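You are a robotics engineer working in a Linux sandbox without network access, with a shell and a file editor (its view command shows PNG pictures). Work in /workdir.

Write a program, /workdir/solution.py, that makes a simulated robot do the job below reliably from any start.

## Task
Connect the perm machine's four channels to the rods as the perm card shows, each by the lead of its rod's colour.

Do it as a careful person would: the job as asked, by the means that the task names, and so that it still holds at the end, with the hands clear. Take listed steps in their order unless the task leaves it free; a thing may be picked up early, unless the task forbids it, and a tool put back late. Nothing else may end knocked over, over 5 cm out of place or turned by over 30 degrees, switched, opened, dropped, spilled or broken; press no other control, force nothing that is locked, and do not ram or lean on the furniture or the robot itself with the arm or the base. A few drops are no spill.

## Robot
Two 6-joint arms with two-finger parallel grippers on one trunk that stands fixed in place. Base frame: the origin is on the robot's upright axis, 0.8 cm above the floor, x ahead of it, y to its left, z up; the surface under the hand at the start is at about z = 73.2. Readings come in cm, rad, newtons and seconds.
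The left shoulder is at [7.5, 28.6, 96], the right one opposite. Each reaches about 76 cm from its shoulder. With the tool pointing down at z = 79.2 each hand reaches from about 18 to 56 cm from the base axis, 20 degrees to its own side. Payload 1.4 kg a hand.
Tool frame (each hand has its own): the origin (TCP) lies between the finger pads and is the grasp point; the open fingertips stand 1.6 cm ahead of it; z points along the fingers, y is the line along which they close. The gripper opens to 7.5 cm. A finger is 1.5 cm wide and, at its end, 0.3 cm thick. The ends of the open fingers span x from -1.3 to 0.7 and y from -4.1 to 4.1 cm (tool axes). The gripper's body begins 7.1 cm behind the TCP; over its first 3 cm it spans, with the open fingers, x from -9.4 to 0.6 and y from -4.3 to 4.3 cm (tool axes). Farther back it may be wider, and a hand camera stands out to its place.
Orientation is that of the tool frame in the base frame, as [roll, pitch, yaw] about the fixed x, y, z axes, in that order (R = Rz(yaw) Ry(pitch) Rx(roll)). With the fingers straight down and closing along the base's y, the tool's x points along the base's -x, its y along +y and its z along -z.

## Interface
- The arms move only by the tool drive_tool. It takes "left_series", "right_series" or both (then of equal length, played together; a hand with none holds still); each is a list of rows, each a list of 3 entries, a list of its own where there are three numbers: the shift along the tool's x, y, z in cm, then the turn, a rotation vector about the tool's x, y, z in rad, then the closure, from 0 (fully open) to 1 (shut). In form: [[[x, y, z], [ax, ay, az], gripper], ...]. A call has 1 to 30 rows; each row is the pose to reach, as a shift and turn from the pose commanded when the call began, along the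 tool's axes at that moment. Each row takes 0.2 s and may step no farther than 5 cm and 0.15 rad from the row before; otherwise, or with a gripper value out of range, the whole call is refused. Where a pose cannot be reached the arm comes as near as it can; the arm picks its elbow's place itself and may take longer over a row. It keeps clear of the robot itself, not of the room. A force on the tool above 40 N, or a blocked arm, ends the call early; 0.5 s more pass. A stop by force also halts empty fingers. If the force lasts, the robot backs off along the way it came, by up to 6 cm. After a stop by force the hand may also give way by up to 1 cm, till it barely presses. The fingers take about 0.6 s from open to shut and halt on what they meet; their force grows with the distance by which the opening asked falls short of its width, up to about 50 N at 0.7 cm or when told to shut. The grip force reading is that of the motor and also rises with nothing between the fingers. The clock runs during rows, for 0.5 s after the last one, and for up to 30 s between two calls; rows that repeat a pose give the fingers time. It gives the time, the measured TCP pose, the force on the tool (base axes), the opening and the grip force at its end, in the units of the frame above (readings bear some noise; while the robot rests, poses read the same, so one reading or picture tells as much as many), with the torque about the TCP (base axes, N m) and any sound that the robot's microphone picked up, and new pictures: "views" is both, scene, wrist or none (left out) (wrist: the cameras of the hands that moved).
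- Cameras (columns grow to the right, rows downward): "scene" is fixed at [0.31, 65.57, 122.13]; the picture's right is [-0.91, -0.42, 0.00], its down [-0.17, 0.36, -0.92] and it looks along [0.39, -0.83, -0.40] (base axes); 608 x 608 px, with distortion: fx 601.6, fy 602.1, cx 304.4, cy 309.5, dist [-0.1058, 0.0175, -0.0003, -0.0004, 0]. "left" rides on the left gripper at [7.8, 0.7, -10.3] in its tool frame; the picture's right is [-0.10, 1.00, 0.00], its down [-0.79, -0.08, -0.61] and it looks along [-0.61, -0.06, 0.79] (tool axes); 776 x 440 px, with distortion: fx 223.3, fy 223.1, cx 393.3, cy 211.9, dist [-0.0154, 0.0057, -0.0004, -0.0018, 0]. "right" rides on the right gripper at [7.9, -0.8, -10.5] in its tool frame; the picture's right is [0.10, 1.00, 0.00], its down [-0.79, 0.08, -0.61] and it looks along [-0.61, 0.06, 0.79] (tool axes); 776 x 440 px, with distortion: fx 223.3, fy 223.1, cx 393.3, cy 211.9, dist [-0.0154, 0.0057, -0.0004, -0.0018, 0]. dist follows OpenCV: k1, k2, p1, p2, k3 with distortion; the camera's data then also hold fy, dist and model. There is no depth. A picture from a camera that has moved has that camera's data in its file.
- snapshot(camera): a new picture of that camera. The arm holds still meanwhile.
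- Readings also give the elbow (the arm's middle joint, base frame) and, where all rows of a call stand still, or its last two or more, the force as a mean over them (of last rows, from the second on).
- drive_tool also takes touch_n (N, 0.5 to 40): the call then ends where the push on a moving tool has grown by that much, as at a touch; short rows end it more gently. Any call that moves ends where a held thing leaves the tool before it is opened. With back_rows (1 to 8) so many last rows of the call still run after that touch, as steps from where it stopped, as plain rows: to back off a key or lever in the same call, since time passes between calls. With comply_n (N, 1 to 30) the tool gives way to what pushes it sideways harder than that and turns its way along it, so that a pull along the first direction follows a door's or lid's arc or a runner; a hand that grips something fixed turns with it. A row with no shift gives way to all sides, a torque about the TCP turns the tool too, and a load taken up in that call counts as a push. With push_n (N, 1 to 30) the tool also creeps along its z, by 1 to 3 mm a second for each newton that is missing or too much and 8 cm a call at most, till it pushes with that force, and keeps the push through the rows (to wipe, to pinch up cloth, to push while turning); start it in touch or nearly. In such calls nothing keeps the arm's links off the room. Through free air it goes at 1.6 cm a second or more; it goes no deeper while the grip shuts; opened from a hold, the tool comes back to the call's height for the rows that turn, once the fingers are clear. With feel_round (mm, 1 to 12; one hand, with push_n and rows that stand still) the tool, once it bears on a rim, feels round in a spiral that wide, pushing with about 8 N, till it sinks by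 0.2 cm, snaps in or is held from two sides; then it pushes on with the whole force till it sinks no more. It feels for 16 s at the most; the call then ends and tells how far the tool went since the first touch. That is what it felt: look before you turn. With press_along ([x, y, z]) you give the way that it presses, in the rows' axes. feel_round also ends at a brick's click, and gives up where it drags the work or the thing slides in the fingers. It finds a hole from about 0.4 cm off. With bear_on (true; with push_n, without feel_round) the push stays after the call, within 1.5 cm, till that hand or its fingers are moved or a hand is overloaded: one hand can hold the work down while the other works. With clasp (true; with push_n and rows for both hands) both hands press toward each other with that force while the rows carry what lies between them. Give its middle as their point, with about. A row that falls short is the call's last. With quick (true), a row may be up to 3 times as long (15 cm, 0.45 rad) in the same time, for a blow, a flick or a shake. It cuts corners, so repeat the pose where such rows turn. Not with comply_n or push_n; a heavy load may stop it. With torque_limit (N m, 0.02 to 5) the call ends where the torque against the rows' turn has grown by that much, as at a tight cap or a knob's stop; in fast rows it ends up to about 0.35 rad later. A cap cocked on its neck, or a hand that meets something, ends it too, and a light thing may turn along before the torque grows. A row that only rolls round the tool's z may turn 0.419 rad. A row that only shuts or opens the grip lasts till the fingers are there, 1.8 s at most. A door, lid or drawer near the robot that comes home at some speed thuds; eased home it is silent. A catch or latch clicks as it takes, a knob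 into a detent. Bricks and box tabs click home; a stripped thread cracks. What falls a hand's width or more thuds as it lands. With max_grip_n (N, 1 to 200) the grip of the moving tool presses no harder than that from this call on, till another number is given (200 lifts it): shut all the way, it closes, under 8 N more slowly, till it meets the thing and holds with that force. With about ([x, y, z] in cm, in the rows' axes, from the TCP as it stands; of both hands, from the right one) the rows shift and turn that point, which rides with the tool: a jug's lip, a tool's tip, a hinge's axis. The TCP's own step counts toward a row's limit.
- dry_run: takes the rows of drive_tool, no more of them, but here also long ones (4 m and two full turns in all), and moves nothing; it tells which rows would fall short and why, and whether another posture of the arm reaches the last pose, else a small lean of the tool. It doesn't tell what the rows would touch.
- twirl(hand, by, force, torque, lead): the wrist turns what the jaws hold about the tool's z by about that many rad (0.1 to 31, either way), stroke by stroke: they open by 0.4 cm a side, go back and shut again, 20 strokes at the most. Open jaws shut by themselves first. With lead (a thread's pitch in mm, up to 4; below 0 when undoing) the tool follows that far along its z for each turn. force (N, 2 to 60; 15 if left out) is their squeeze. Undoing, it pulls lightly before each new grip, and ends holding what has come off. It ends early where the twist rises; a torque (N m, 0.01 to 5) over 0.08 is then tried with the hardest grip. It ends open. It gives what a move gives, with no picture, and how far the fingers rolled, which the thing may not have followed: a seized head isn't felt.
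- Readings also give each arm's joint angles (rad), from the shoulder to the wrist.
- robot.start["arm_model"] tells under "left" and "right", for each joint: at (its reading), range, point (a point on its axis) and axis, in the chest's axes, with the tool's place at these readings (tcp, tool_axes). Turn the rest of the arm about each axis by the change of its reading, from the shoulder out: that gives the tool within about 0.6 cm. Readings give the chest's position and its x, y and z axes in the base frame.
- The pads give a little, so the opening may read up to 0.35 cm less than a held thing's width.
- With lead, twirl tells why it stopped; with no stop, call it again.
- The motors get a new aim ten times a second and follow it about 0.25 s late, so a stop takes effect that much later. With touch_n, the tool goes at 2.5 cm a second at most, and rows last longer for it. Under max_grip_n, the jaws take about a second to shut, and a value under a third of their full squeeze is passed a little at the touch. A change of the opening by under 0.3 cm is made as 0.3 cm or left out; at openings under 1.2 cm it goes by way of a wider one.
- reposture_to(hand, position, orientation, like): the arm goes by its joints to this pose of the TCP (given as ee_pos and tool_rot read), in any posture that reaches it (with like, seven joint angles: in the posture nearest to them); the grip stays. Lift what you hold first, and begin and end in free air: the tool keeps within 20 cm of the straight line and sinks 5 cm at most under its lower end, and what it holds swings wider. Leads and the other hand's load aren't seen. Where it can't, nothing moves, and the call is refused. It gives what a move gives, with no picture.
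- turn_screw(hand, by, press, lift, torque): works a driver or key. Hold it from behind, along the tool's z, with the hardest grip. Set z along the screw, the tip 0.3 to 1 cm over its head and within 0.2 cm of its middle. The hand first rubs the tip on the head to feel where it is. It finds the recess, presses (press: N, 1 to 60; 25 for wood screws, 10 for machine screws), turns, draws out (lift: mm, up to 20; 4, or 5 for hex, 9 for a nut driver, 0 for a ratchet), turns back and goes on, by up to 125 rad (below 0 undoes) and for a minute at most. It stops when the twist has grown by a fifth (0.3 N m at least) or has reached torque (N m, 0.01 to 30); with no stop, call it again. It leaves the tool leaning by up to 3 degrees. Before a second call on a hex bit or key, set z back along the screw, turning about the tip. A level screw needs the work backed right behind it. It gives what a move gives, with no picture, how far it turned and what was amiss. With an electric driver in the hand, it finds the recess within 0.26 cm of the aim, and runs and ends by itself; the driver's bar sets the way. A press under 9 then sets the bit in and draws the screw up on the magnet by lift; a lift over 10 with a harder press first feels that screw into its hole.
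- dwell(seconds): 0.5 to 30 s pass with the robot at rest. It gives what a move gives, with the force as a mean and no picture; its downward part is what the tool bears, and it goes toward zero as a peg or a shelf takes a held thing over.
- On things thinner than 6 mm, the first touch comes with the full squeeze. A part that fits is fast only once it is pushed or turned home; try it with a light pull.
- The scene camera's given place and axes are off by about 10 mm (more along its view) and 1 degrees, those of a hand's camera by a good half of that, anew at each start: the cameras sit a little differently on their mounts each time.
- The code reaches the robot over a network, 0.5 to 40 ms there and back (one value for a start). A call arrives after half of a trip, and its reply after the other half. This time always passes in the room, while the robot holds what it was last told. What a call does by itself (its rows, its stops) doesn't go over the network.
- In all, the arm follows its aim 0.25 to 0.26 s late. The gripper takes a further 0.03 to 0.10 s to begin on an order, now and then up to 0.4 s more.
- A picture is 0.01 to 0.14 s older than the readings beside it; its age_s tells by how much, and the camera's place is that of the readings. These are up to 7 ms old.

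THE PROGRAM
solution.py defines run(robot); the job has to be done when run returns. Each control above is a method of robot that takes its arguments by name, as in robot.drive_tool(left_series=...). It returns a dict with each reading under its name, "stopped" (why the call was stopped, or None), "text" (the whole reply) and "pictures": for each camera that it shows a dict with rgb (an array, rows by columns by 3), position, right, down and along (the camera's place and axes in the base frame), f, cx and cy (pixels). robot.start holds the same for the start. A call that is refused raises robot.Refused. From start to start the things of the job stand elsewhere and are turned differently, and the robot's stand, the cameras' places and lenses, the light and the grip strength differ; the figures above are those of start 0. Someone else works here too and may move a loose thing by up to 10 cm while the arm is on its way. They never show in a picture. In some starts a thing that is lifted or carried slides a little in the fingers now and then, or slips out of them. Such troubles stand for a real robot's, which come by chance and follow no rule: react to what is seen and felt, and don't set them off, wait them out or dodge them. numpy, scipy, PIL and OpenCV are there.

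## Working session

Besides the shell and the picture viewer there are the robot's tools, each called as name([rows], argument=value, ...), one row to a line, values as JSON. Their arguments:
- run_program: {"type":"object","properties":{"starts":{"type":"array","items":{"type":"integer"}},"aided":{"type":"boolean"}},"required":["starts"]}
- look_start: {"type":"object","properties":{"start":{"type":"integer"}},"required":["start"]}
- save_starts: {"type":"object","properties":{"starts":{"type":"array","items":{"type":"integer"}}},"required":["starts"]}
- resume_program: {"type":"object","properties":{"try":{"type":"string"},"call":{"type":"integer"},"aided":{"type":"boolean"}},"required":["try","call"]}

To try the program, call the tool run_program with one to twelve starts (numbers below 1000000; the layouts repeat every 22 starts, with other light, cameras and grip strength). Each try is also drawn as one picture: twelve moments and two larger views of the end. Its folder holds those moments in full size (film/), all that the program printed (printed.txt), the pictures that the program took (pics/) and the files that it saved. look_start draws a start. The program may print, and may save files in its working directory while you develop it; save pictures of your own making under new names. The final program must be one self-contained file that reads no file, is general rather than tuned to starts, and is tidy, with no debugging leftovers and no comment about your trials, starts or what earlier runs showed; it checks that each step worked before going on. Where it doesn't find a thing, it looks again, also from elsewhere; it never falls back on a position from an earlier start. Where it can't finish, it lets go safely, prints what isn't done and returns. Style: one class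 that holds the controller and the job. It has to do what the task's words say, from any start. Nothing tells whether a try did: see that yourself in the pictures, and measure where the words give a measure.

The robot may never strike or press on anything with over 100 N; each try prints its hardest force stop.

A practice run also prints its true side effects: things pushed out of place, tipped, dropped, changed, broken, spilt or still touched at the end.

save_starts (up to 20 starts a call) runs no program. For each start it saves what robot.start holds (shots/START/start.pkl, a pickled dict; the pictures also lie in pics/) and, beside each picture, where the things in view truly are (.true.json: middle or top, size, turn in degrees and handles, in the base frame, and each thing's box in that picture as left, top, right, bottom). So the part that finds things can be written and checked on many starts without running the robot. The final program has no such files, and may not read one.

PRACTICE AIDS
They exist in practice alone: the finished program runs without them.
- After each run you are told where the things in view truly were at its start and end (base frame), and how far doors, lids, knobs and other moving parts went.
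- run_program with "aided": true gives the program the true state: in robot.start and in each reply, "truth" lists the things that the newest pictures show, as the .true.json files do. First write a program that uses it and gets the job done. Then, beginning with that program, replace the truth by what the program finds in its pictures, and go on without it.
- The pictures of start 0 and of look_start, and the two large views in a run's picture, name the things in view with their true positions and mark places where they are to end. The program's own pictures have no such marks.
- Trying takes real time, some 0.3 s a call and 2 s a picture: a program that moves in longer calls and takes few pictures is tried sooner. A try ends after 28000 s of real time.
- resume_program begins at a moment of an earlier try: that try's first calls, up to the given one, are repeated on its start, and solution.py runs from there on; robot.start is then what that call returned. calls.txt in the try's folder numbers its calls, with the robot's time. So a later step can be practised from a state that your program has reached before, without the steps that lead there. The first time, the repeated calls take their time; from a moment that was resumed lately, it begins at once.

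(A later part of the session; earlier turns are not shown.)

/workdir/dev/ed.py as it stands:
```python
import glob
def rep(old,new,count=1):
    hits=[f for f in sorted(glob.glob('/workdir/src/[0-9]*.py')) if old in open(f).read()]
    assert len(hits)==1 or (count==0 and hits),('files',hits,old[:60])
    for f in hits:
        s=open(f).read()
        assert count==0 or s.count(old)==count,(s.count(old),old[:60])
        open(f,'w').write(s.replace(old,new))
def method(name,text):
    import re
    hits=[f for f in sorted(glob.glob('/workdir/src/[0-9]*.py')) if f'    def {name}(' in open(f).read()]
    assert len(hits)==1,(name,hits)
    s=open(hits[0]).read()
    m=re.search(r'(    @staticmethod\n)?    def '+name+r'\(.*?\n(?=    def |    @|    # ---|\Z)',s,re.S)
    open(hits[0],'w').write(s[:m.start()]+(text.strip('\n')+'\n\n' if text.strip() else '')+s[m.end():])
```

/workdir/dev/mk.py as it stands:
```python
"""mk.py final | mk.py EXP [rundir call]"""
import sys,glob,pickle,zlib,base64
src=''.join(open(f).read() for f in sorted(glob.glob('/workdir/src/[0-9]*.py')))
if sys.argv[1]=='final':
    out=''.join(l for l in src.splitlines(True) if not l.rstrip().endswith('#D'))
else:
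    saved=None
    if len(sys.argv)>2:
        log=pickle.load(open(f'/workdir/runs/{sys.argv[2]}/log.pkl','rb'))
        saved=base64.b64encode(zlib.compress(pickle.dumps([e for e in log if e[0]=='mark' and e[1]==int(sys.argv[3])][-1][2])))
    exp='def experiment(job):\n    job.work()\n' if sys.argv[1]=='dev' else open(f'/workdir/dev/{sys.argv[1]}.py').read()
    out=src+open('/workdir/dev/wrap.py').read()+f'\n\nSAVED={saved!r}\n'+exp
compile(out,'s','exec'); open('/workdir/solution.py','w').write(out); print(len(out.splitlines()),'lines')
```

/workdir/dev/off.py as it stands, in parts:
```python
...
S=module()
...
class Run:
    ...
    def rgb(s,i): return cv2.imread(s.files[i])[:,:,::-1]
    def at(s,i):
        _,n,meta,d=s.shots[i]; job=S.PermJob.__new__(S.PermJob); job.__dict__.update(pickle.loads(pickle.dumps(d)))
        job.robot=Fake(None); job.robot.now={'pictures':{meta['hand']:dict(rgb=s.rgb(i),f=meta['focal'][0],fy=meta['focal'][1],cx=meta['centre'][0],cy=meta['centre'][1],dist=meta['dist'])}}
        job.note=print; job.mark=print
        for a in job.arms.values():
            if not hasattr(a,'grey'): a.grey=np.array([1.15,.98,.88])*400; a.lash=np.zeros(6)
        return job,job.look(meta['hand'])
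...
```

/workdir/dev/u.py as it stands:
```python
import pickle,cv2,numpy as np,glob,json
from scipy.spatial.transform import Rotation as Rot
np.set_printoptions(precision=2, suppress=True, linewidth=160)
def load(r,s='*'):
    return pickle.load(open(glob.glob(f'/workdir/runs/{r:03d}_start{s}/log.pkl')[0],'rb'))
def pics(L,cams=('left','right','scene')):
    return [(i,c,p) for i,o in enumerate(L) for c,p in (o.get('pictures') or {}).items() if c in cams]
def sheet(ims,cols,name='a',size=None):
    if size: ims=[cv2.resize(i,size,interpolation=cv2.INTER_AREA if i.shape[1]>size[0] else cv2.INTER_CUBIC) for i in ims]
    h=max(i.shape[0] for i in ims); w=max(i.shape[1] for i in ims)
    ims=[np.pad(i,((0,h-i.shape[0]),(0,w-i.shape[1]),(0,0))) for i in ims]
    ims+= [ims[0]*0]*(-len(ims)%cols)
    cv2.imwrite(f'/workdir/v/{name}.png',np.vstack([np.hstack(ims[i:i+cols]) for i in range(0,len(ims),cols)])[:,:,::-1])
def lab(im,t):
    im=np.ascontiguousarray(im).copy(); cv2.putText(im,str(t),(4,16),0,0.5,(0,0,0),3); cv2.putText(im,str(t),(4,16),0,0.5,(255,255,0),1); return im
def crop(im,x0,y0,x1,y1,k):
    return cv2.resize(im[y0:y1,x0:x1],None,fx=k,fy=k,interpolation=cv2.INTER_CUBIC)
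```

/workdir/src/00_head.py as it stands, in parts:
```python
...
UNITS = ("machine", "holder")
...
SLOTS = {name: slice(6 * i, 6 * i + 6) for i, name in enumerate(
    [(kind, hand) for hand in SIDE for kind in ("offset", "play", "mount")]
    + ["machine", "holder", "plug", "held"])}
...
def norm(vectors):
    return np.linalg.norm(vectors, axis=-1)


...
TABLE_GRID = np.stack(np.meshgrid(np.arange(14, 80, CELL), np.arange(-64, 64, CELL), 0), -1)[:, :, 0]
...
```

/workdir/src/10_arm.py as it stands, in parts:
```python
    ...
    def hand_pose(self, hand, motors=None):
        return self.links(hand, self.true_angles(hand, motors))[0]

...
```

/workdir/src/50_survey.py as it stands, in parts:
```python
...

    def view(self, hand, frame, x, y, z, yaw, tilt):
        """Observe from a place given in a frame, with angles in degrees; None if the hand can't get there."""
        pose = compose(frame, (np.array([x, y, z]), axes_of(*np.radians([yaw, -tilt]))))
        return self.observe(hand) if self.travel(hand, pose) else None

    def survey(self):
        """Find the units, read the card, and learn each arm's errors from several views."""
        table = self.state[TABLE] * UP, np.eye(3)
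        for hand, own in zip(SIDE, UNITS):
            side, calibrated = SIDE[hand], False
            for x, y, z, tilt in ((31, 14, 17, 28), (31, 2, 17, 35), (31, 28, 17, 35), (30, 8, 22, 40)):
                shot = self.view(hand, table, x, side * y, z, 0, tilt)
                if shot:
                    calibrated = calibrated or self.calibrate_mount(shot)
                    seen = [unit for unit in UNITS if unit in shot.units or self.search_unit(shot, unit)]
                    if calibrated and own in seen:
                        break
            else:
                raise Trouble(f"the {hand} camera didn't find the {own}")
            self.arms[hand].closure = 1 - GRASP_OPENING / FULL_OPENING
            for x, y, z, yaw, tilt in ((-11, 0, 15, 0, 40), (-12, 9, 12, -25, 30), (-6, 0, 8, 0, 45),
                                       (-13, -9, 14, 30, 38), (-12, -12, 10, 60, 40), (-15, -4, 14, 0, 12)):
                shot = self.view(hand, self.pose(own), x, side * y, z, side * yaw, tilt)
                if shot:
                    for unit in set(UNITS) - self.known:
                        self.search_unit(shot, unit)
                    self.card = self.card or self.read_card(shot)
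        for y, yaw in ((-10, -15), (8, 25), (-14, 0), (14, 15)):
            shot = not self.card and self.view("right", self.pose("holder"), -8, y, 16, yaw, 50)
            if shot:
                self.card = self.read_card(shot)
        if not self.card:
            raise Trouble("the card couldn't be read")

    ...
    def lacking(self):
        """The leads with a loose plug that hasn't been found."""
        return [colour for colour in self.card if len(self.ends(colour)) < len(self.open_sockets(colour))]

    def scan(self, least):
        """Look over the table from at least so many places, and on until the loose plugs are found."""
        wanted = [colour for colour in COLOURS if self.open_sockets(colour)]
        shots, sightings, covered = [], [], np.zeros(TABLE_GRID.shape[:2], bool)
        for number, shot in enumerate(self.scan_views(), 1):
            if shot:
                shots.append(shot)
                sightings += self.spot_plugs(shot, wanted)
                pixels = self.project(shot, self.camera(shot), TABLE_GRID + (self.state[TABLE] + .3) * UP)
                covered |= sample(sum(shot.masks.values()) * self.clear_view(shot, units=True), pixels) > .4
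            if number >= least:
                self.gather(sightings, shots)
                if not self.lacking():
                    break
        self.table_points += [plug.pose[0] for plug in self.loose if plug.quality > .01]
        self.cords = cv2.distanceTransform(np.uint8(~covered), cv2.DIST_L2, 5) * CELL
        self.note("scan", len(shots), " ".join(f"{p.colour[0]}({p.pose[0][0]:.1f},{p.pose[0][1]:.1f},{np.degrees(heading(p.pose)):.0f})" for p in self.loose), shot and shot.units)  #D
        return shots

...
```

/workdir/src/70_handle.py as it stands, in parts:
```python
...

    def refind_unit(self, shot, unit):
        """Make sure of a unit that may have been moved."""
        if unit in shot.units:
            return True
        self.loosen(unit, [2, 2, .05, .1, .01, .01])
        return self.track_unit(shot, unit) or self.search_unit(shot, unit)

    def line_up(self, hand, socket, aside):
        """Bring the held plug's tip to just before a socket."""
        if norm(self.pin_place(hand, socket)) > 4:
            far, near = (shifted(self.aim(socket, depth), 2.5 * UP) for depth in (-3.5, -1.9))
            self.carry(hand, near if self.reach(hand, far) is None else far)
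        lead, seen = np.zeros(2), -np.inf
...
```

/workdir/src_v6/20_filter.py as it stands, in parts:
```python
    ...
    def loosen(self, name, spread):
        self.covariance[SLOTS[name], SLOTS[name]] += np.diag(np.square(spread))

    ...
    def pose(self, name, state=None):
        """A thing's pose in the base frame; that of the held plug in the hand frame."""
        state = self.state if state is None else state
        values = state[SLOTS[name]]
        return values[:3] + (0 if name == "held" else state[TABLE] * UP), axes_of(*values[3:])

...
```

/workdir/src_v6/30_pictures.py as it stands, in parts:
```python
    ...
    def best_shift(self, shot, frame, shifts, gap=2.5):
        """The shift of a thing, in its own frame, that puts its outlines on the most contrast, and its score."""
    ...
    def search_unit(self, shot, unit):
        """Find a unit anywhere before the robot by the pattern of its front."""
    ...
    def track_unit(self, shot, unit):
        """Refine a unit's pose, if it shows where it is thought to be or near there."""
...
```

run_program(starts=[11,1,2,4,6,7])

```text
start 11: the program ran to its end; ended at 963 s after 518 calls; force stops 0; side effects: none; picture: runs/041_start11/film.png
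truly, at the start (base frame, cm): red lead middle [33.4, 7.8, 74.2]; red plug middle [33.6, 31.0, 74.6], turned 179.0 degrees; red plug middle [33.0, -15.5, 74.6], turned 179.0 degrees; blue lead middle [40.7, 3.7, 74.2]; blue plug middle [43.2, 26.8, 74.6], turned 174.0 degrees; blue plug middle [38.0, -19.5, 74.6], turned 174.0 degrees; yellow lead middle [49.2, -8.9, 74.2]; yellow plug middle [44.4, 13.9, 74.6], turned -169.0 degrees; yellow plug middle [53.7, -31.7, 74.6], turned -169.0 degrees; green lead middle [47.7, 11.4, 74.2]; green plug middle [44.5, 34.5, 74.6], turned -172.0 degrees; green plug middle [50.7, -11.7, 74.6], turned -172.0 degrees; perm machine middle [58.4, 10.7, 79.8], turned -90.0 degrees; perm rod holder middle [59.6, -12.2, 77.3], turned -89.0 degrees
truly, at the end (base frame, cm): red lead middle [39.7, -3.3, 75.9]; red plug middle [51.2, 3.7, 78.1], turned 89.0 degrees; red plug middle [52.5, -9.8, 78.1], turned -89.0 degrees; blue lead middle [43.2, 1.6, 76.3]; blue plug middle [51.5, 18.0, 78.1], turned 90.0 degrees; blue plug middle [52.5, -14.5, 78.1], turned -90.0 degrees; yellow lead middle [41.8, -5.6, 75.8]; yellow plug middle [51.4, 8.4, 78.1], turned 89.0 degrees; yellow plug middle [52.6, -19.3, 78.2], turned -90.0 degrees; green lead middle [40.1, 4.4, 75.9]; green plug middle [51.4, 13.2, 78.1], turned 89.0 degrees; green plug middle [52.3, -5.0, 78.1], turned -89.0 degrees
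The yellow lead: the plug didn't get to its place.
The green lead: the plug didn't get to its socket.
The blue lead: the plug didn't get to its socket.
The red lead: the plug didn't get to its socket.
Done: the four channels are connected to the rods as the card shows.
seated 8 steps 15 thudssssssss [1.3  1.18 1.28 1.32 1.26 1.21 1.27 1.2 ]

start 1: the program ran to its end; ended at 1014 s after 559 calls; force stops 0; side effects: none; picture: runs/041_start1/film.png
truly, at the start (base frame, cm): red lead middle [28.6, -1.0, 74.4]; red plug middle [24.9, 22.0, 74.8], turned -171.0 degrees; red plug middle [32.2, -24.1, 74.8], turned -171.0 degrees; blue lead middle [34.0, -4.5, 74.4]; blue plug middle [30.3, 18.5, 74.8], turned -171.0 degrees; blue plug middle [37.4, -27.5, 74.8], turned -171.0 degrees; yellow lead middle [44.7, -15.7, 74.5]; yellow plug middle [36.9, 6.0, 74.8], turned -155.0 degrees; yellow plug middle [53.1, -37.1, 74.8], turned -160.0 degrees; green lead middle [39.3, 1.2, 74.4]; green plug middle [33.6, 23.6, 74.8], turned -160.0 degrees; green plug middle [45.0, -21.3, 75.0], turned -161.0 degrees; perm machine middle [52.9, 7.7, 79.9], turned -83.0 degrees; perm rod holder middle [56.0, -17.1, 77.4], turned -83.0 degrees
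truly, at the end (base frame, cm): red lead middle [35.7, -9.5, 76.1]; red plug middle [46.7, -0.3, 78.3], turned 97.0 degrees; red plug middle [48.6, -15.7, 78.3], turned -83.0 degrees; blue lead middle [39.0, -4.2, 76.4]; blue plug middle [44.9, 14.0, 78.3], turned 98.0 degrees; blue plug middle [49.2, -20.4, 78.3], turned -84.0 degrees; yellow lead middle [38.7, -11.8, 76.0]; yellow plug middle [46.1, 4.5, 78.3], turned 97.0 degrees; yellow plug middle [49.8, -25.2, 78.3], turned -83.0 degrees; green lead middle [36.0, 0.4, 75.9]; green plug middle [45.5, 9.3, 78.3], turned 97.0 degrees; green plug middle [48.0, -10.9, 78.3], turned -83.0 degrees
The blue lead: the plug slipped out of the fingers.
The green lead: the plug slipped out of the fingers.
The blue lead: the plug didn't get to its socket.
The blue lead: the plug didn't get to its socket.
Done: the four channels are connected to the rods as the card shows.
seated 8 steps 15 ssssssss [1.31 1.28 1.29 1.3  1.3  1.28 1.23 1.32]

start 2: the program ran to its end; ended at 963 s after 526 calls; force stops 0; side effects: none; picture: runs/041_start2/film.png
truly, at the start (base frame, cm): red lead middle [37.6, -15.9, 73.9]; red plug middle [40.0, 7.2, 74.3], turned 174.0 degrees; red plug middle [35.0, -39.1, 74.3], turned 174.0 degrees; blue lead middle [46.6, 1.0, 73.9]; blue plug middle [53.3, 23.3, 74.3], turned 164.0 degrees; blue plug middle [39.8, -21.2, 74.3], turned 164.0 degrees; yellow lead middle [44.5, -1.3, 74.1]; yellow plug middle [45.7, 20.9, 74.3], turned 154.0 degrees; yellow plug middle [45.5, -23.7, 74.4], turned 164.0 degrees; green lead middle [47.9, -9.1, 74.0]; green plug middle [47.1, 14.0, 74.4], turned -172.0 degrees; green plug middle [46.8, -32.4, 74.3], turned 179.0 degrees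; perm rod holder middle [58.9, -23.6, 77.0], turned -92.0 degrees; perm machine middle [62.4, 0.7, 79.5], turned -90.0 degrees
truly, at the end (base frame, cm): red lead middle [42.7, -12.8, 75.8]; red plug middle [55.4, -6.7, 77.8], turned 91.0 degrees; red plug middle [54.4, -20.5, 77.8], turned -95.0 degrees; blue lead middle [45.9, -8.9, 75.7]; blue plug middle [55.1, 7.7, 77.8], turned 92.0 degrees; blue plug middle [53.9, -25.3, 77.9], turned -96.0 degrees; yellow lead middle [44.8, -14.9, 75.7]; yellow plug middle [55.3, -1.9, 77.8], turned 91.0 degrees; yellow plug middle [53.4, -30.0, 77.8], turned -95.0 degrees; green lead middle [43.3, -6.1, 75.4]; green plug middle [55.2, 2.9, 77.8], turned 91.0 degrees; green plug middle [54.9, -15.7, 77.8], turned -95.0 degrees
The green lead: the plug didn't get to its socket.
The green lead: the plug didn't get to its socket.
The green lead: the plug slipped out of the fingers.
Done: the four channels are connected to the rods as the card shows.
seated 8 steps 15 ssssssss [1.28 1.29 1.38 1.31 1.3  1.25 1.13 1.29]

start 4: the program ran to its end; ended at 1488 s after 842 calls; force stops 1, the hardest at 42 N; side effects: none; picture: runs/041_start4/film.png
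truly, at the start (base frame, cm): red lead middle [34.8, -2.5, 73.8]; red plug middle [32.2, 20.5, 74.2], turned -170.0 degrees; red plug middle [36.2, -25.8, 74.2], turned -175.0 degrees; blue lead middle [33.8, 14.3, 73.7]; blue plug middle [36.2, 37.5, 74.2], turned 173.0 degrees; blue plug middle [31.0, -8.8, 74.2], turned 174.0 degrees; yellow lead middle [40.0, 6.3, 73.7]; yellow plug middle [37.8, 29.5, 74.2], turned -175.0 degrees; yellow plug middle [42.0, -16.9, 74.2], turned -175.0 degrees; green lead middle [45.8, 9.8, 73.7]; green plug middle [44.5, 33.0, 74.2], turned -177.0 degrees; green plug middle [46.9, -13.5, 74.2], turned -177.0 degrees; perm machine middle [54.8, 20.2, 79.3], turned -82.0 degrees
truly, at the end (base frame, cm): red lead middle [40.6, 4.8, 76.0]; red plug middle [49.3, 12.6, 77.6], turned 96.0 degrees; red plug middle [50.0, -3.2, 77.6], turned -88.0 degrees; blue lead middle [40.8, 8.9, 76.6]; blue plug middle [47.7, 26.9, 77.6], turned 97.0 degrees; blue plug middle [50.1, -8.0, 77.6], turned -89.0 degrees; yellow lead middle [39.8, 2.2, 76.0]; yellow plug middle [48.8, 17.4, 77.6], turned 96.0 degrees; yellow plug middle [50.3, -12.8, 77.7], turned -88.0 degrees; green lead middle [37.5, 11.3, 75.3]; green plug middle [48.2, 22.1, 77.6], turned 96.0 degrees; green plug middle [49.8, 1.6, 77.6], turned -88.0 degrees; perm machine middle [55.7, 20.5, 79.3], turned -84.0 degrees
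The green lead: the plug didn't get to its place.
The green lead: the plug didn't get to its socket.
The green lead: the plug can't be taken as it lies.
The green lead: the plug isn't where it was.
The yellow lead: the plug slipped out of the fingers.
The green lead: the plug isn't where it was.
The blue lead: the plug didn't get to its socket.
The green lead: the plug doesn't line up with its socket.
The blue lead: the plug doesn't line up with its socket.
Done: the four channels are connected to the rods as the card shows.
seated 8 steps 19 ssssssss [1.28 1.3  1.31 1.31 1.31 1.3  1.3  1.33]

start 6: the program ran to its end; ended at 2007 s after 998 calls; force stops 0; side effects: none; picture: runs/041_start6/film.png
truly, at the start (base frame, cm): red lead middle [40.9, -14.2, 73.5]; red plug middle [31.9, 6.4, 73.8], turned -138.0 degrees; red plug middle [43.7, -37.1, 73.8], turned -174.0 degrees; blue lead middle [36.1, 7.7, 73.4]; blue plug middle [32.4, 30.7, 73.8], turned -171.0 degrees; blue plug middle [39.6, -15.4, 73.8], turned -171.0 degrees; yellow lead middle [41.3, -2.4, 73.4]; yellow plug middle [36.5, 20.2, 73.8], turned -172.0 degrees; yellow plug middle [44.5, -24.7, 73.8], turned 170.0 degrees; green lead middle [46.9, 1.9, 73.4]; green plug middle [46.4, 25.2, 73.8], turned -179.0 degrees; green plug middle [47.1, -21.4, 73.8], turned -179.0 degrees; perm machine middle [54.3, 10.7, 79.0], turned -82.0 degrees; perm rod holder middle [56.7, -14.6, 76.5], turned -83.0 degrees
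truly, at the end (base frame, cm): red lead middle [39.9, -5.3, 79.3]; red plug middle [49.6, 1.9, 77.3], turned -77.0 degrees; red plug middle [51.6, -13.0, 77.3], turned -83.0 degrees; blue lead middle [40.9, -2.3, 76.3]; blue plug middle [46.5, 15.9, 77.3], turned 103.0 degrees; blue plug middle [52.2, -17.7, 77.3], turned -84.0 degrees; yellow lead middle [41.0, -9.2, 75.1]; yellow plug middle [48.6, 6.6, 77.3], turned 103.0 degrees; yellow plug middle [52.7, -22.5, 77.4], turned -84.0 degrees; green lead middle [38.2, -1.3, 75.3]; green plug middle [47.5, 11.2, 77.3], turned 103.0 degrees; green plug middle [51.1, -8.2, 77.3], turned 97.0 degrees
The blue lead: something is in the hand's way.
The red lead: the plug didn't get to its place.
The green lead: the plug didn't get to its socket.
The green lead: the plug slipped out of the fingers.
The green lead: the plug didn't get to its place.
The green lead: the plug doesn't line up with its socket.
The red lead: something is in the hand's way.
The red lead: the hand didn't get over the cord.
The red lead: the hand didn't get over the cord.
Done: the four channels are connected to the rods as the card shows.
seated 8 steps 32 ssssssss [1.3  1.3  1.27 1.3  1.2  1.32 1.22 1.17]

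start 7: the program ran to its end; ended at 940 s after 514 calls; force stops 0; side effects: none; picture: runs/041_start7/film.png
truly, at the start (base frame, cm): red lead middle [31.2, -16.1, 74.1]; red plug middle [30.8, 7.2, 74.5], turned -179.0 degrees; red plug middle [31.4, -39.4, 74.5], turned -179.0 degrees; blue lead middle [37.7, -2.2, 74.1]; blue plug middle [39.4, 21.1, 74.5], turned 176.0 degrees; blue plug middle [35.7, -25.4, 74.5], turned 176.0 degrees; yellow lead middle [44.5, -2.3, 74.1]; yellow plug middle [50.0, 20.4, 74.5], turned 169.0 degrees; yellow plug middle [40.3, -25.1, 74.5], turned 179.0 degrees; green lead middle [44.8, 1.7, 74.2]; green plug middle [42.8, 24.8, 74.5], turned 180.0 degrees; green plug middle [45.3, -21.2, 74.5], turned 167.0 degrees; perm machine middle [54.2, 2.1, 79.7], turned -91.0 degrees; perm rod holder middle [54.5, -22.5, 77.2], turned -87.0 degrees
truly, at the end (base frame, cm): red lead middle [35.8, -12.4, 75.9]; red plug middle [47.0, -4.9, 78.0], turned 89.0 degrees; red plug middle [48.6, -19.8, 78.0], turned -91.0 degrees; blue lead middle [40.1, -7.5, 75.7]; blue plug middle [47.4, 9.5, 78.0], turned 89.0 degrees; blue plug middle [48.5, -24.6, 78.1], turned -91.0 degrees; yellow lead middle [38.3, -13.3, 76.0]; yellow plug middle [47.1, -0.1, 78.0], turned 89.0 degrees; yellow plug middle [48.4, -29.4, 78.0], turned 49.0 degrees; green lead middle [37.2, -7.9, 75.9]; green plug middle [47.1, 4.7, 78.0], turned 89.0 degrees; green plug middle [48.7, -15.0, 78.0], turned -91.0 degrees; perm rod holder middle [55.8, -22.4, 77.2], turned -91.0 degrees
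The green lead: the plug slipped out of the fingers.
The red lead: the plug didn't get to its socket.
Done: the four channels are connected to the rods as the card shows.
seated 8 steps 15 ssssssss [1.28 1.24 1.32 1.18 1.36 1.31 1.21 1.3 ]
```

```bash
cd /workdir/dev; sed -i "s/elif 'NOTE tow' in l: pass/elif 'NOTE tow' in l or 'NOTE relax' in l: pass/" steps.py; python steps.py 41
```

```text
041_start1: gRh0~0b0, 0 yRm2✓ gRm1✓ bRm0<DROP c145p47> [c148p48 the plug slipped out of the fingers] gRh0~0f0, 0 gLh0<DROP c195p61> [c198p62 the plug slipped out of the fingers] bRm0<DROP c228p72> [c230p72 the plug didn't get to its socket] gRh0✓ bLm0<DROP c305p98> [c307p98 the plug didn't get to its socket] bRh2✓ rRm3✓ rRh1✓ yRh3✓ bLm0~20b-20, 0 bRm0✓
041_start11: gRh0~0b20, 0 yRm2<DROP c62p21><thud c63p21> [c64p21 the plug didn't get to its place] yLm2✓ gLh0<DROP c135p42> [c137p42 the plug didn't get to its socket]^ gRh0✓ gLm1✓ bLm0<DROP c240p76> [c242p76 the plug didn't get to its socket] bLm0✓ rLh1<DROP c307p98> [c309p98 the plug didn't get to its socket] rRh1✓ rRm3✓ bRh2~0f0, 0 bRh2✓ yRh3~0f0, 0 yRh3✓
041_start2: gRh0~0f0, 0 gRm1<DROP c63p22> [c65p22 the plug didn't get to its socket]^ gLm1~0b-20, 30<DROP c101p31> gLm1✓ gRh0<DROP c174p54> [c176p54 the plug didn't get to its socket] gRh0~35f0, 0 gRh0<DROP c221p66> [c224p67 the plug slipped out of the fingers] gRh0✓ bLm0✓ yLm2✓ rRm3✓ rRh1✓ yRh3✓ bRh2~0f0, 0 bRh2✓
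041_start4: gRh0~0f20, 0<DROP c44p15> [c46p15 the plug didn't get to its place]^ gLm1~0b-20, 0 rLh1✓ gLh0<DROP c141p44> [c143p44 the plug didn't get to its socket] gLh0 [c159p51 the plug can't be taken as it lies] gLm1✓ gRh0~0b0, 0 [c213p69 the plug isn't where it was] yLm2~0f0, 0 yLm2<DROP c261p83> [c264p84 the plug slipped out of the fingers] yLm2✓ gRh0 [c321p105 the plug isn't where it was] bLm0<DROP c352p116> [c354p116 the plug didn't get to its socket] bLm0✓ gLh0 [c445p152 the plug doesn't line up with its socket]H^ gLh0(h c481p162)(h c506p174)<force c514p177>(h c515p178)(h c530p185)(h c532p186)(h c534p187)(h c539p189)✓ rRm3(h c636p226)✓ bLh2 [c736p265 the plug doesn't line up with its socket] bRh2✓ yRh3✓
041_start6: gRh0~35b0, 0 gLm1~0f-20, 0 yRm2✓ bRm0 [c129p40 something is in the hand's way]^ rRm3<DROP c156p49> [c158p49 the plug didn't get to its place]^ gLh0<DROP c189p59> [c191p59 the plug didn't get to its socket]^ gRh0~35f0, 0<DROP c216p67> [c219p68 the plug slipped out of the fingers]^ gLh0~35f0, 0 gLh0~35f0, 0 gRh0~35f0, 0 gRh0~35f-20, 0 gRh0<DROP c320p95> [c322p95 the plug didn't get to its place]^ gRh0~35f20, 0 gRh0~20f0, 0 gLh0 [c412p126 the plug doesn't line up with its socket] gLh0~20f0, 0 gRh0✓ rRh1✓ TOWc550p172<reach c553p173><reach c555p174> [c555p174 something is in the hand's way] TOWc586p187 [c586p187 the hand didn't get over the cord] TOWc616p200 [c616p200 the hand didn't get over the cord] TOWc646p213^ gRm1(h c692p230)✓ TOWc732p246 rRm3~20b0, 0 rLm3✓ bLm0~0f0, 0(h c841p279) bLm0✓ bRh2~0f0, 0 bRh2✓ yRh3~0f0, 0 yRh3✓
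041_start7: gRh0~20f20, 30<DROP c52p17> gRm1~20f0, 0 gRh0<DROP c89p24> [c92p25 the plug slipped out of the fingers] gRh0✓ rRh1✓ rRm3<DROP c191p58> [c193p58 the plug didn't get to its socket] rRm3~35f0, 0 rRm3~35f0, 0<DROP c237p71> rRm3✓ gRm1✓ bRm0✓ yLm2~35b0, 0 yRm2✓ yRh3✓ bRh2✓
```

```bash
cd /workdir/dev; for s in "4 c4[1-4]." "4 c7[0-3]." "6 c(38|39|40|41)."; do set -- $s; grep -E "^\[$2 " ../runs/041_start$1/notes.txt | grep -E "line up \[" | sed 's/.*line up//' | tr -d '\n'; echo; done; python -c "
from off import *
r=Run(41,4); q=Run(41,6)
def c(r,i,box,k): return lab(crop(np.ascontiguousarray(r.rgb(i)[::-1,::-1]),*box,k),i)
B=(150,130,630,430)
sheet([c(r,i,B,.95) for i in (152,176,265)]+[c(q,i,B,.95) for i in (126,)],2,'a')
for R,cs in ((r,(440,444,730,734)),(q,(405,411))):
  for m in R.moves:
    if m[1] in cs or m[1]-1 in cs: print(m[1],m[2]['left_force'],m[2]['left_joint angles'])"
```

```text
 [-3.96 -1.4   1.63] [-2.22 -0.49  0.02] [-1.08 -0.51 -0.12] [-0.96 -0.5  -0.14] [-1.89 -0.32 -0.15] [-1.   -0.45 -0.1 ] [-2.  -0.3  0. ] [-0.97 -0.55 -0.1 ] [-2.02 -0.29  0.11] [-1.03 -0.49 -0.11] [-1.13 -0.46 -0.04] [-0.89 -0.35  0.19]
 [-0.43  0.2   0.07] [-1.42  1.12 -0.25] [-1.96  0.23 -0.18] [-0.56  0.49  0.28] [-1.62  0.38 -0.06] [-0.09 -0.25  0.52] [-1.64  0.41 -0.03] [-0.68  0.42  0.05] [-1.78  0.2  -0.04] [-0.64  0.47  0.12] [-1.74  0.12 -0.01] [-0.89  0.29  0.  ] [-1.78 -0.01  0.25]
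 [-3.66  0.25  2.07] [-2.06 -0.21  0.12] [-0.51 -0.23  0.16] [-2.08  0.21 -0.66] [-0.47 -0.2   0.34] [-1.99  0.28 -0.83] [-2.02  0.51 -0.93] [-1.92  0.31 -0.61] [-0.4   0.33  0.02] [-2.08  0.64 -1.17] [-2.06  0.31 -0.91] [-2.    0.19 -0.77]
441 [2.1, -4.0, -0.7] [0.771, 0.693, 0.0, 1.806, -0.028, 2.115, 0.634]
445 [4.6, -5.7, -1.9] [0.787, 0.667, 0.0, 1.854, -0.047, 2.133, 0.667]
730 [6.3, -6.2, -1.3] [0.906, 0.897, 0.0, 1.403, 0.276, 2.176, 0.771]
734 [5.0, -6.3, -1.3] [0.908, 0.895, 0.0, 1.395, 0.288, 2.176, 0.77]
406 [4.1, -6.0, -3.0] [0.977, 0.941, 0.0, 1.386, 0.309, 2.278, 0.915]
412 [-3.9, 4.6, 1.3] [0.949, 0.944, 0.0, 1.347, 0.3, 2.264, 0.881]
```

View /workdir/v/a.png

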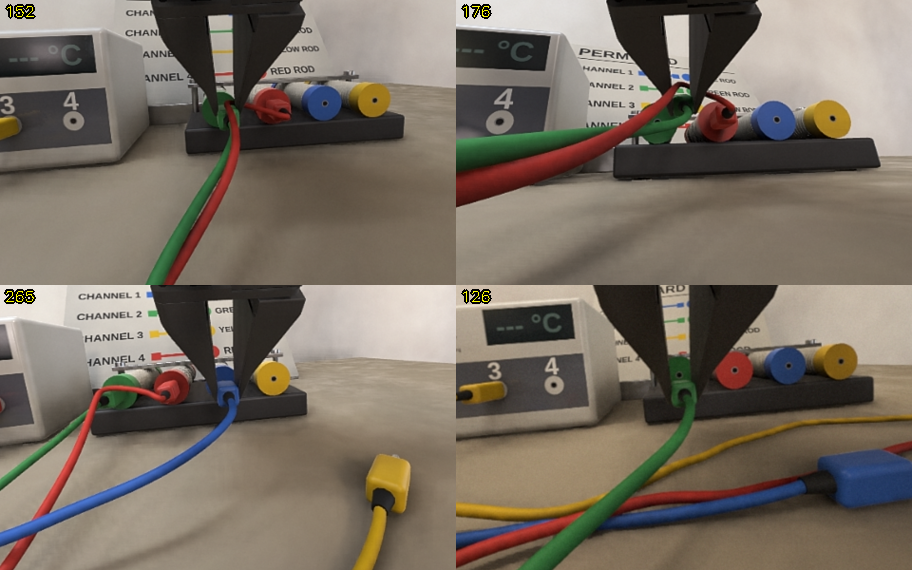

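```bash
cd /workdir/dev; cat > p49.py <<'EOF'
from ed import *
rep('''        self.loosen(unit, [2, 2, .05, .1, .01, .01])
        return self.track_unit(shot, unit) or self.search_unit(shot, unit)
''','''        before = self.covariance.copy()
        self.loosen(unit, [2, 2, .05, .1, .01, .01])
        if self.track_unit(shot, unit) or self.search_unit(shot, unit):
            return True
        self.covariance = before
        return False
''')
EOF
python p49.py; cat > t49.py <<'EOF'
from off import *
import re,sys,collections
from multiprocessing import Pool
cv2.setNumThreads(1)
def one(d):
    m=re.search(r'(\d+)_start(\d+)',d); r=Run(int(m[1]),m[2]); out=[]; rng=np.random.default_rng(int(m[2]))
    L=open(d+'/notes.txt').read().splitlines(); idx=[]
    for a,l in zip(L,L[1:]):
        i=int(re.search(r' p(-?\d+)',l)[1]) if l.startswith('[c') else 0
        if '] scan' in l: idx.append(('scan',i-int(l.split('scan ')[1].split()[0])+1))
        if '] width' in a and ('] held' in l or 'REFIT' in l): idx.append(('lift',i))
    for kind,i in idx[::3]:
        for moved in (0,1):
            job,shot=r.at(i); 
            for u in S.UNITS: job.track_unit(shot,u)
            true={u:job.pose(u)[0] for u in S.UNITS}
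            for u in S.UNITS:
                job,shot=r.at(i)
                if moved:
                    a=rng.uniform(0,6.3); job.state[S.SLOTS[u]][:2]+=rng.uniform(3,10)*np.array([np.cos(a),np.sin(a)])
                hand0=job.hand_pose(shot.hand)[0]; p0=job.pose(u)[0]
                shot.units=[v for v in S.UNITS if job.track_unit(shot,v)]
                t=time.time(); ok=job.refind_unit(shot,u); err=np.linalg.norm(job.pose(u)[0]-true[u])
                out.append((kind,moved,u,('tracked' if u in shot.units else 'refound' if ok else 'unseen')+('' if not ok or err<1.2 else ' WRONG'),m[2],i,round(err,1),time.time()-t))
    return out
R=sum(Pool(4).map(one,sorted(glob.glob('/workdir/runs/038_start3[56][1257 0]')+glob.glob('/workdir/runs/032_start32[134]'))),[])
for k,v in sorted(collections.Counter(x[:4] for x in R).items()): print(k,v)
print([x[:7] for x in R if 'WRONG' in x[3]], max(x[-1] for x in R))
EOF
time OMP_NUM_THREADS=1 python t49.py
```

```text
('lift', 0, 'holder', 'tracked') 17
('lift', 0, 'holder', 'unseen') 14
('lift', 0, 'machine', 'tracked') 15
('lift', 0, 'machine', 'unseen') 16
('lift', 1, 'holder', 'refound') 12
('lift', 1, 'holder', 'unseen') 19
('lift', 1, 'machine', 'refound') 3
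('lift', 1, 'machine', 'refound WRONG') 1
('lift', 1, 'machine', 'unseen') 27
('scan', 0, 'holder', 'tracked') 34
('scan', 0, 'machine', 'tracked') 34
('scan', 1, 'holder', 'refound') 30
('scan', 1, 'holder', 'unseen') 4
('scan', 1, 'machine', 'refound') 30
('scan', 1, 'machine', 'refound WRONG') 2
('scan', 1, 'machine', 'unseen') 2
[('scan', 1, 'machine', 'refound WRONG', '321', 11, np.float64(4.8)), ('lift', 1, 'machine', 'refound WRONG', '321', 41, np.float64(4.8)), ('scan', 1, 'machine', 'refound WRONG', '360', 12, np.float64(4.8))] 2.766935348510742
real	1m32.995s
user	3m0.195s
sys	0m1.295s
```

```bash
cd /workdir/dev; cat > p50.py <<'EOF'
from ed import *
method('refind_unit','')
rep('''    def view(self, hand, frame,''','''    def refind_unit(self, shot, unit):
        """Make sure of a unit that may have been moved."""
        if unit in shot.units or self.search_unit(shot, unit):
            return True
        saved, stood = (self.state.copy(), self.covariance.copy()), self.pose(unit)[0]
        self.loosen(unit, [2, 2, .05, .1, .01, .01])
        if self.track_unit(shot, unit) and (unit == "holder" or abs(self.pose(unit)[0] - stood)[1] < 1.5):
            return True  # the machine's sockets look alike, so a longer shift could be one socket off
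        self.state, self.covariance = saved
        return False

    def view(self, hand, frame,''')
rep('''            if shot:
                shots.append(shot)
''','''            if shot:
                shots.append(shot)
                missing = [unit for unit in missing if not self.refind_unit(shot, unit)]
''')
rep('''        shots, sightings, covered = [], [], np.zeros(TABLE_GRID.shape[:2], bool)''','''        shots, sightings, missing, covered = [], [], UNITS, np.zeros(TABLE_GRID.shape[:2], bool)''')
rep('''                if not self.lacking():
                    break''','''                if not self.lacking() and not missing:
                    break''')
rep("and on until the loose plugs are found.","and on until the units and loose plugs are found.")
EOF
python p50.py; sed -i 's/idx\[::3\]/idx[::2]/' t49.py; time OMP_NUM_THREADS=1 python t49.py
```

```text
('lift', 0, 'holder', 'tracked') 11
('lift', 0, 'holder', 'unseen') 10
('lift', 0, 'machine', 'tracked') 10
('lift', 0, 'machine', 'unseen') 11
('lift', 1, 'holder', 'refound') 9
('lift', 1, 'holder', 'unseen') 12
('lift', 1, 'machine', 'refound') 1
('lift', 1, 'machine', 'unseen') 20
('scan', 0, 'holder', 'tracked') 72
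('scan', 0, 'machine', 'tracked') 72
('scan', 1, 'holder', 'refound') 61
('scan', 1, 'holder', 'tracked') 4
('scan', 1, 'holder', 'unseen') 7
('scan', 1, 'machine', 'refound') 56
('scan', 1, 'machine', 'tracked') 1
('scan', 1, 'machine', 'tracked WRONG') 2
('scan', 1, 'machine', 'unseen') 13
[('scan', 1, 'machine', 'tracked WRONG', '323', 81, np.float64(4.8)), ('scan', 1, 'machine', 'tracked WRONG', '351', 56, np.float64(4.8))] 2.5599143505096436
real	1m57.673s
user	3m48.583s
sys	0m1.238s
```

```bash
cd /workdir/dev; cat > t50.py <<'EOF'
from off import *
import re,sys,collections
from multiprocessing import Pool
cv2.setNumThreads(1)
def one(d):
    m=re.search(r'(\d+)_start(\d+)',d); r=Run(int(m[1]),m[2]); out=[]
    L=open(d+'/notes.txt').read().splitlines()
    scans={int(re.search(r' p(-?\d+)',l)[1])-int(l.split('scan ')[1].split()[0])+1 for l in L if '] scan' in l}
    for i in sorted(scans|set(range(12,len(r.shots),3))):
        for mv in (0,1,-1):
            job,shot=r.at(i)
            job.state[S.SLOTS['machine']][:2]+=mv*4.8*job.pose('machine')[1][:2,1]
            if not job.track_unit(shot,'machine'): continue
            sc=[job.best_shift(shot,'machine',np.array([[0,y,0.]]),1.5)[1] for y in (0,4.8,-4.8)]
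            out.append((i in scans,abs(mv),max(sc[1:])-sc[0],m[2],i))
    return out
R=sum(Pool(4).map(one,sorted(glob.glob('/workdir/runs/038_start3[56][1257 0]')+glob.glob('/workdir/runs/032_start32[1345]'))),[])
for sc in (True,False):
  for mv in (0,1):
    v=np.array([x[2] for x in R if x[:2]==(sc,mv)]); print('scan' if sc else 'other','alias' if mv else 'true',len(v),np.percentile(v,[0,2,10,50,90,98,100]))
EOF
time OMP_NUM_THREADS=1 python t50.py
```

```text
scan true 106 [-0.73 -0.71 -0.61 -0.42 -0.33 -0.27 -0.25]
scan alias 86 [-0.61 -0.43 -0.13  0.08  0.16  0.18  0.19]
other true 274 [-0.91 -0.84 -0.64 -0.5  -0.33 -0.23 -0.06]
other alias 42 [-0.24 -0.22 -0.16  0.02  0.25  0.3   0.32]
real	1m37.481s
user	2m54.232s
sys	0m3.890s
```

```bash
cd /workdir/dev; python mk.py final; awk 'length>120{print FILENAME": "FNR": "length}' ../solution.py; python mk.py dev; cp -r ../src ../src_v7
```

```text
1883 lines
1983 lines
```

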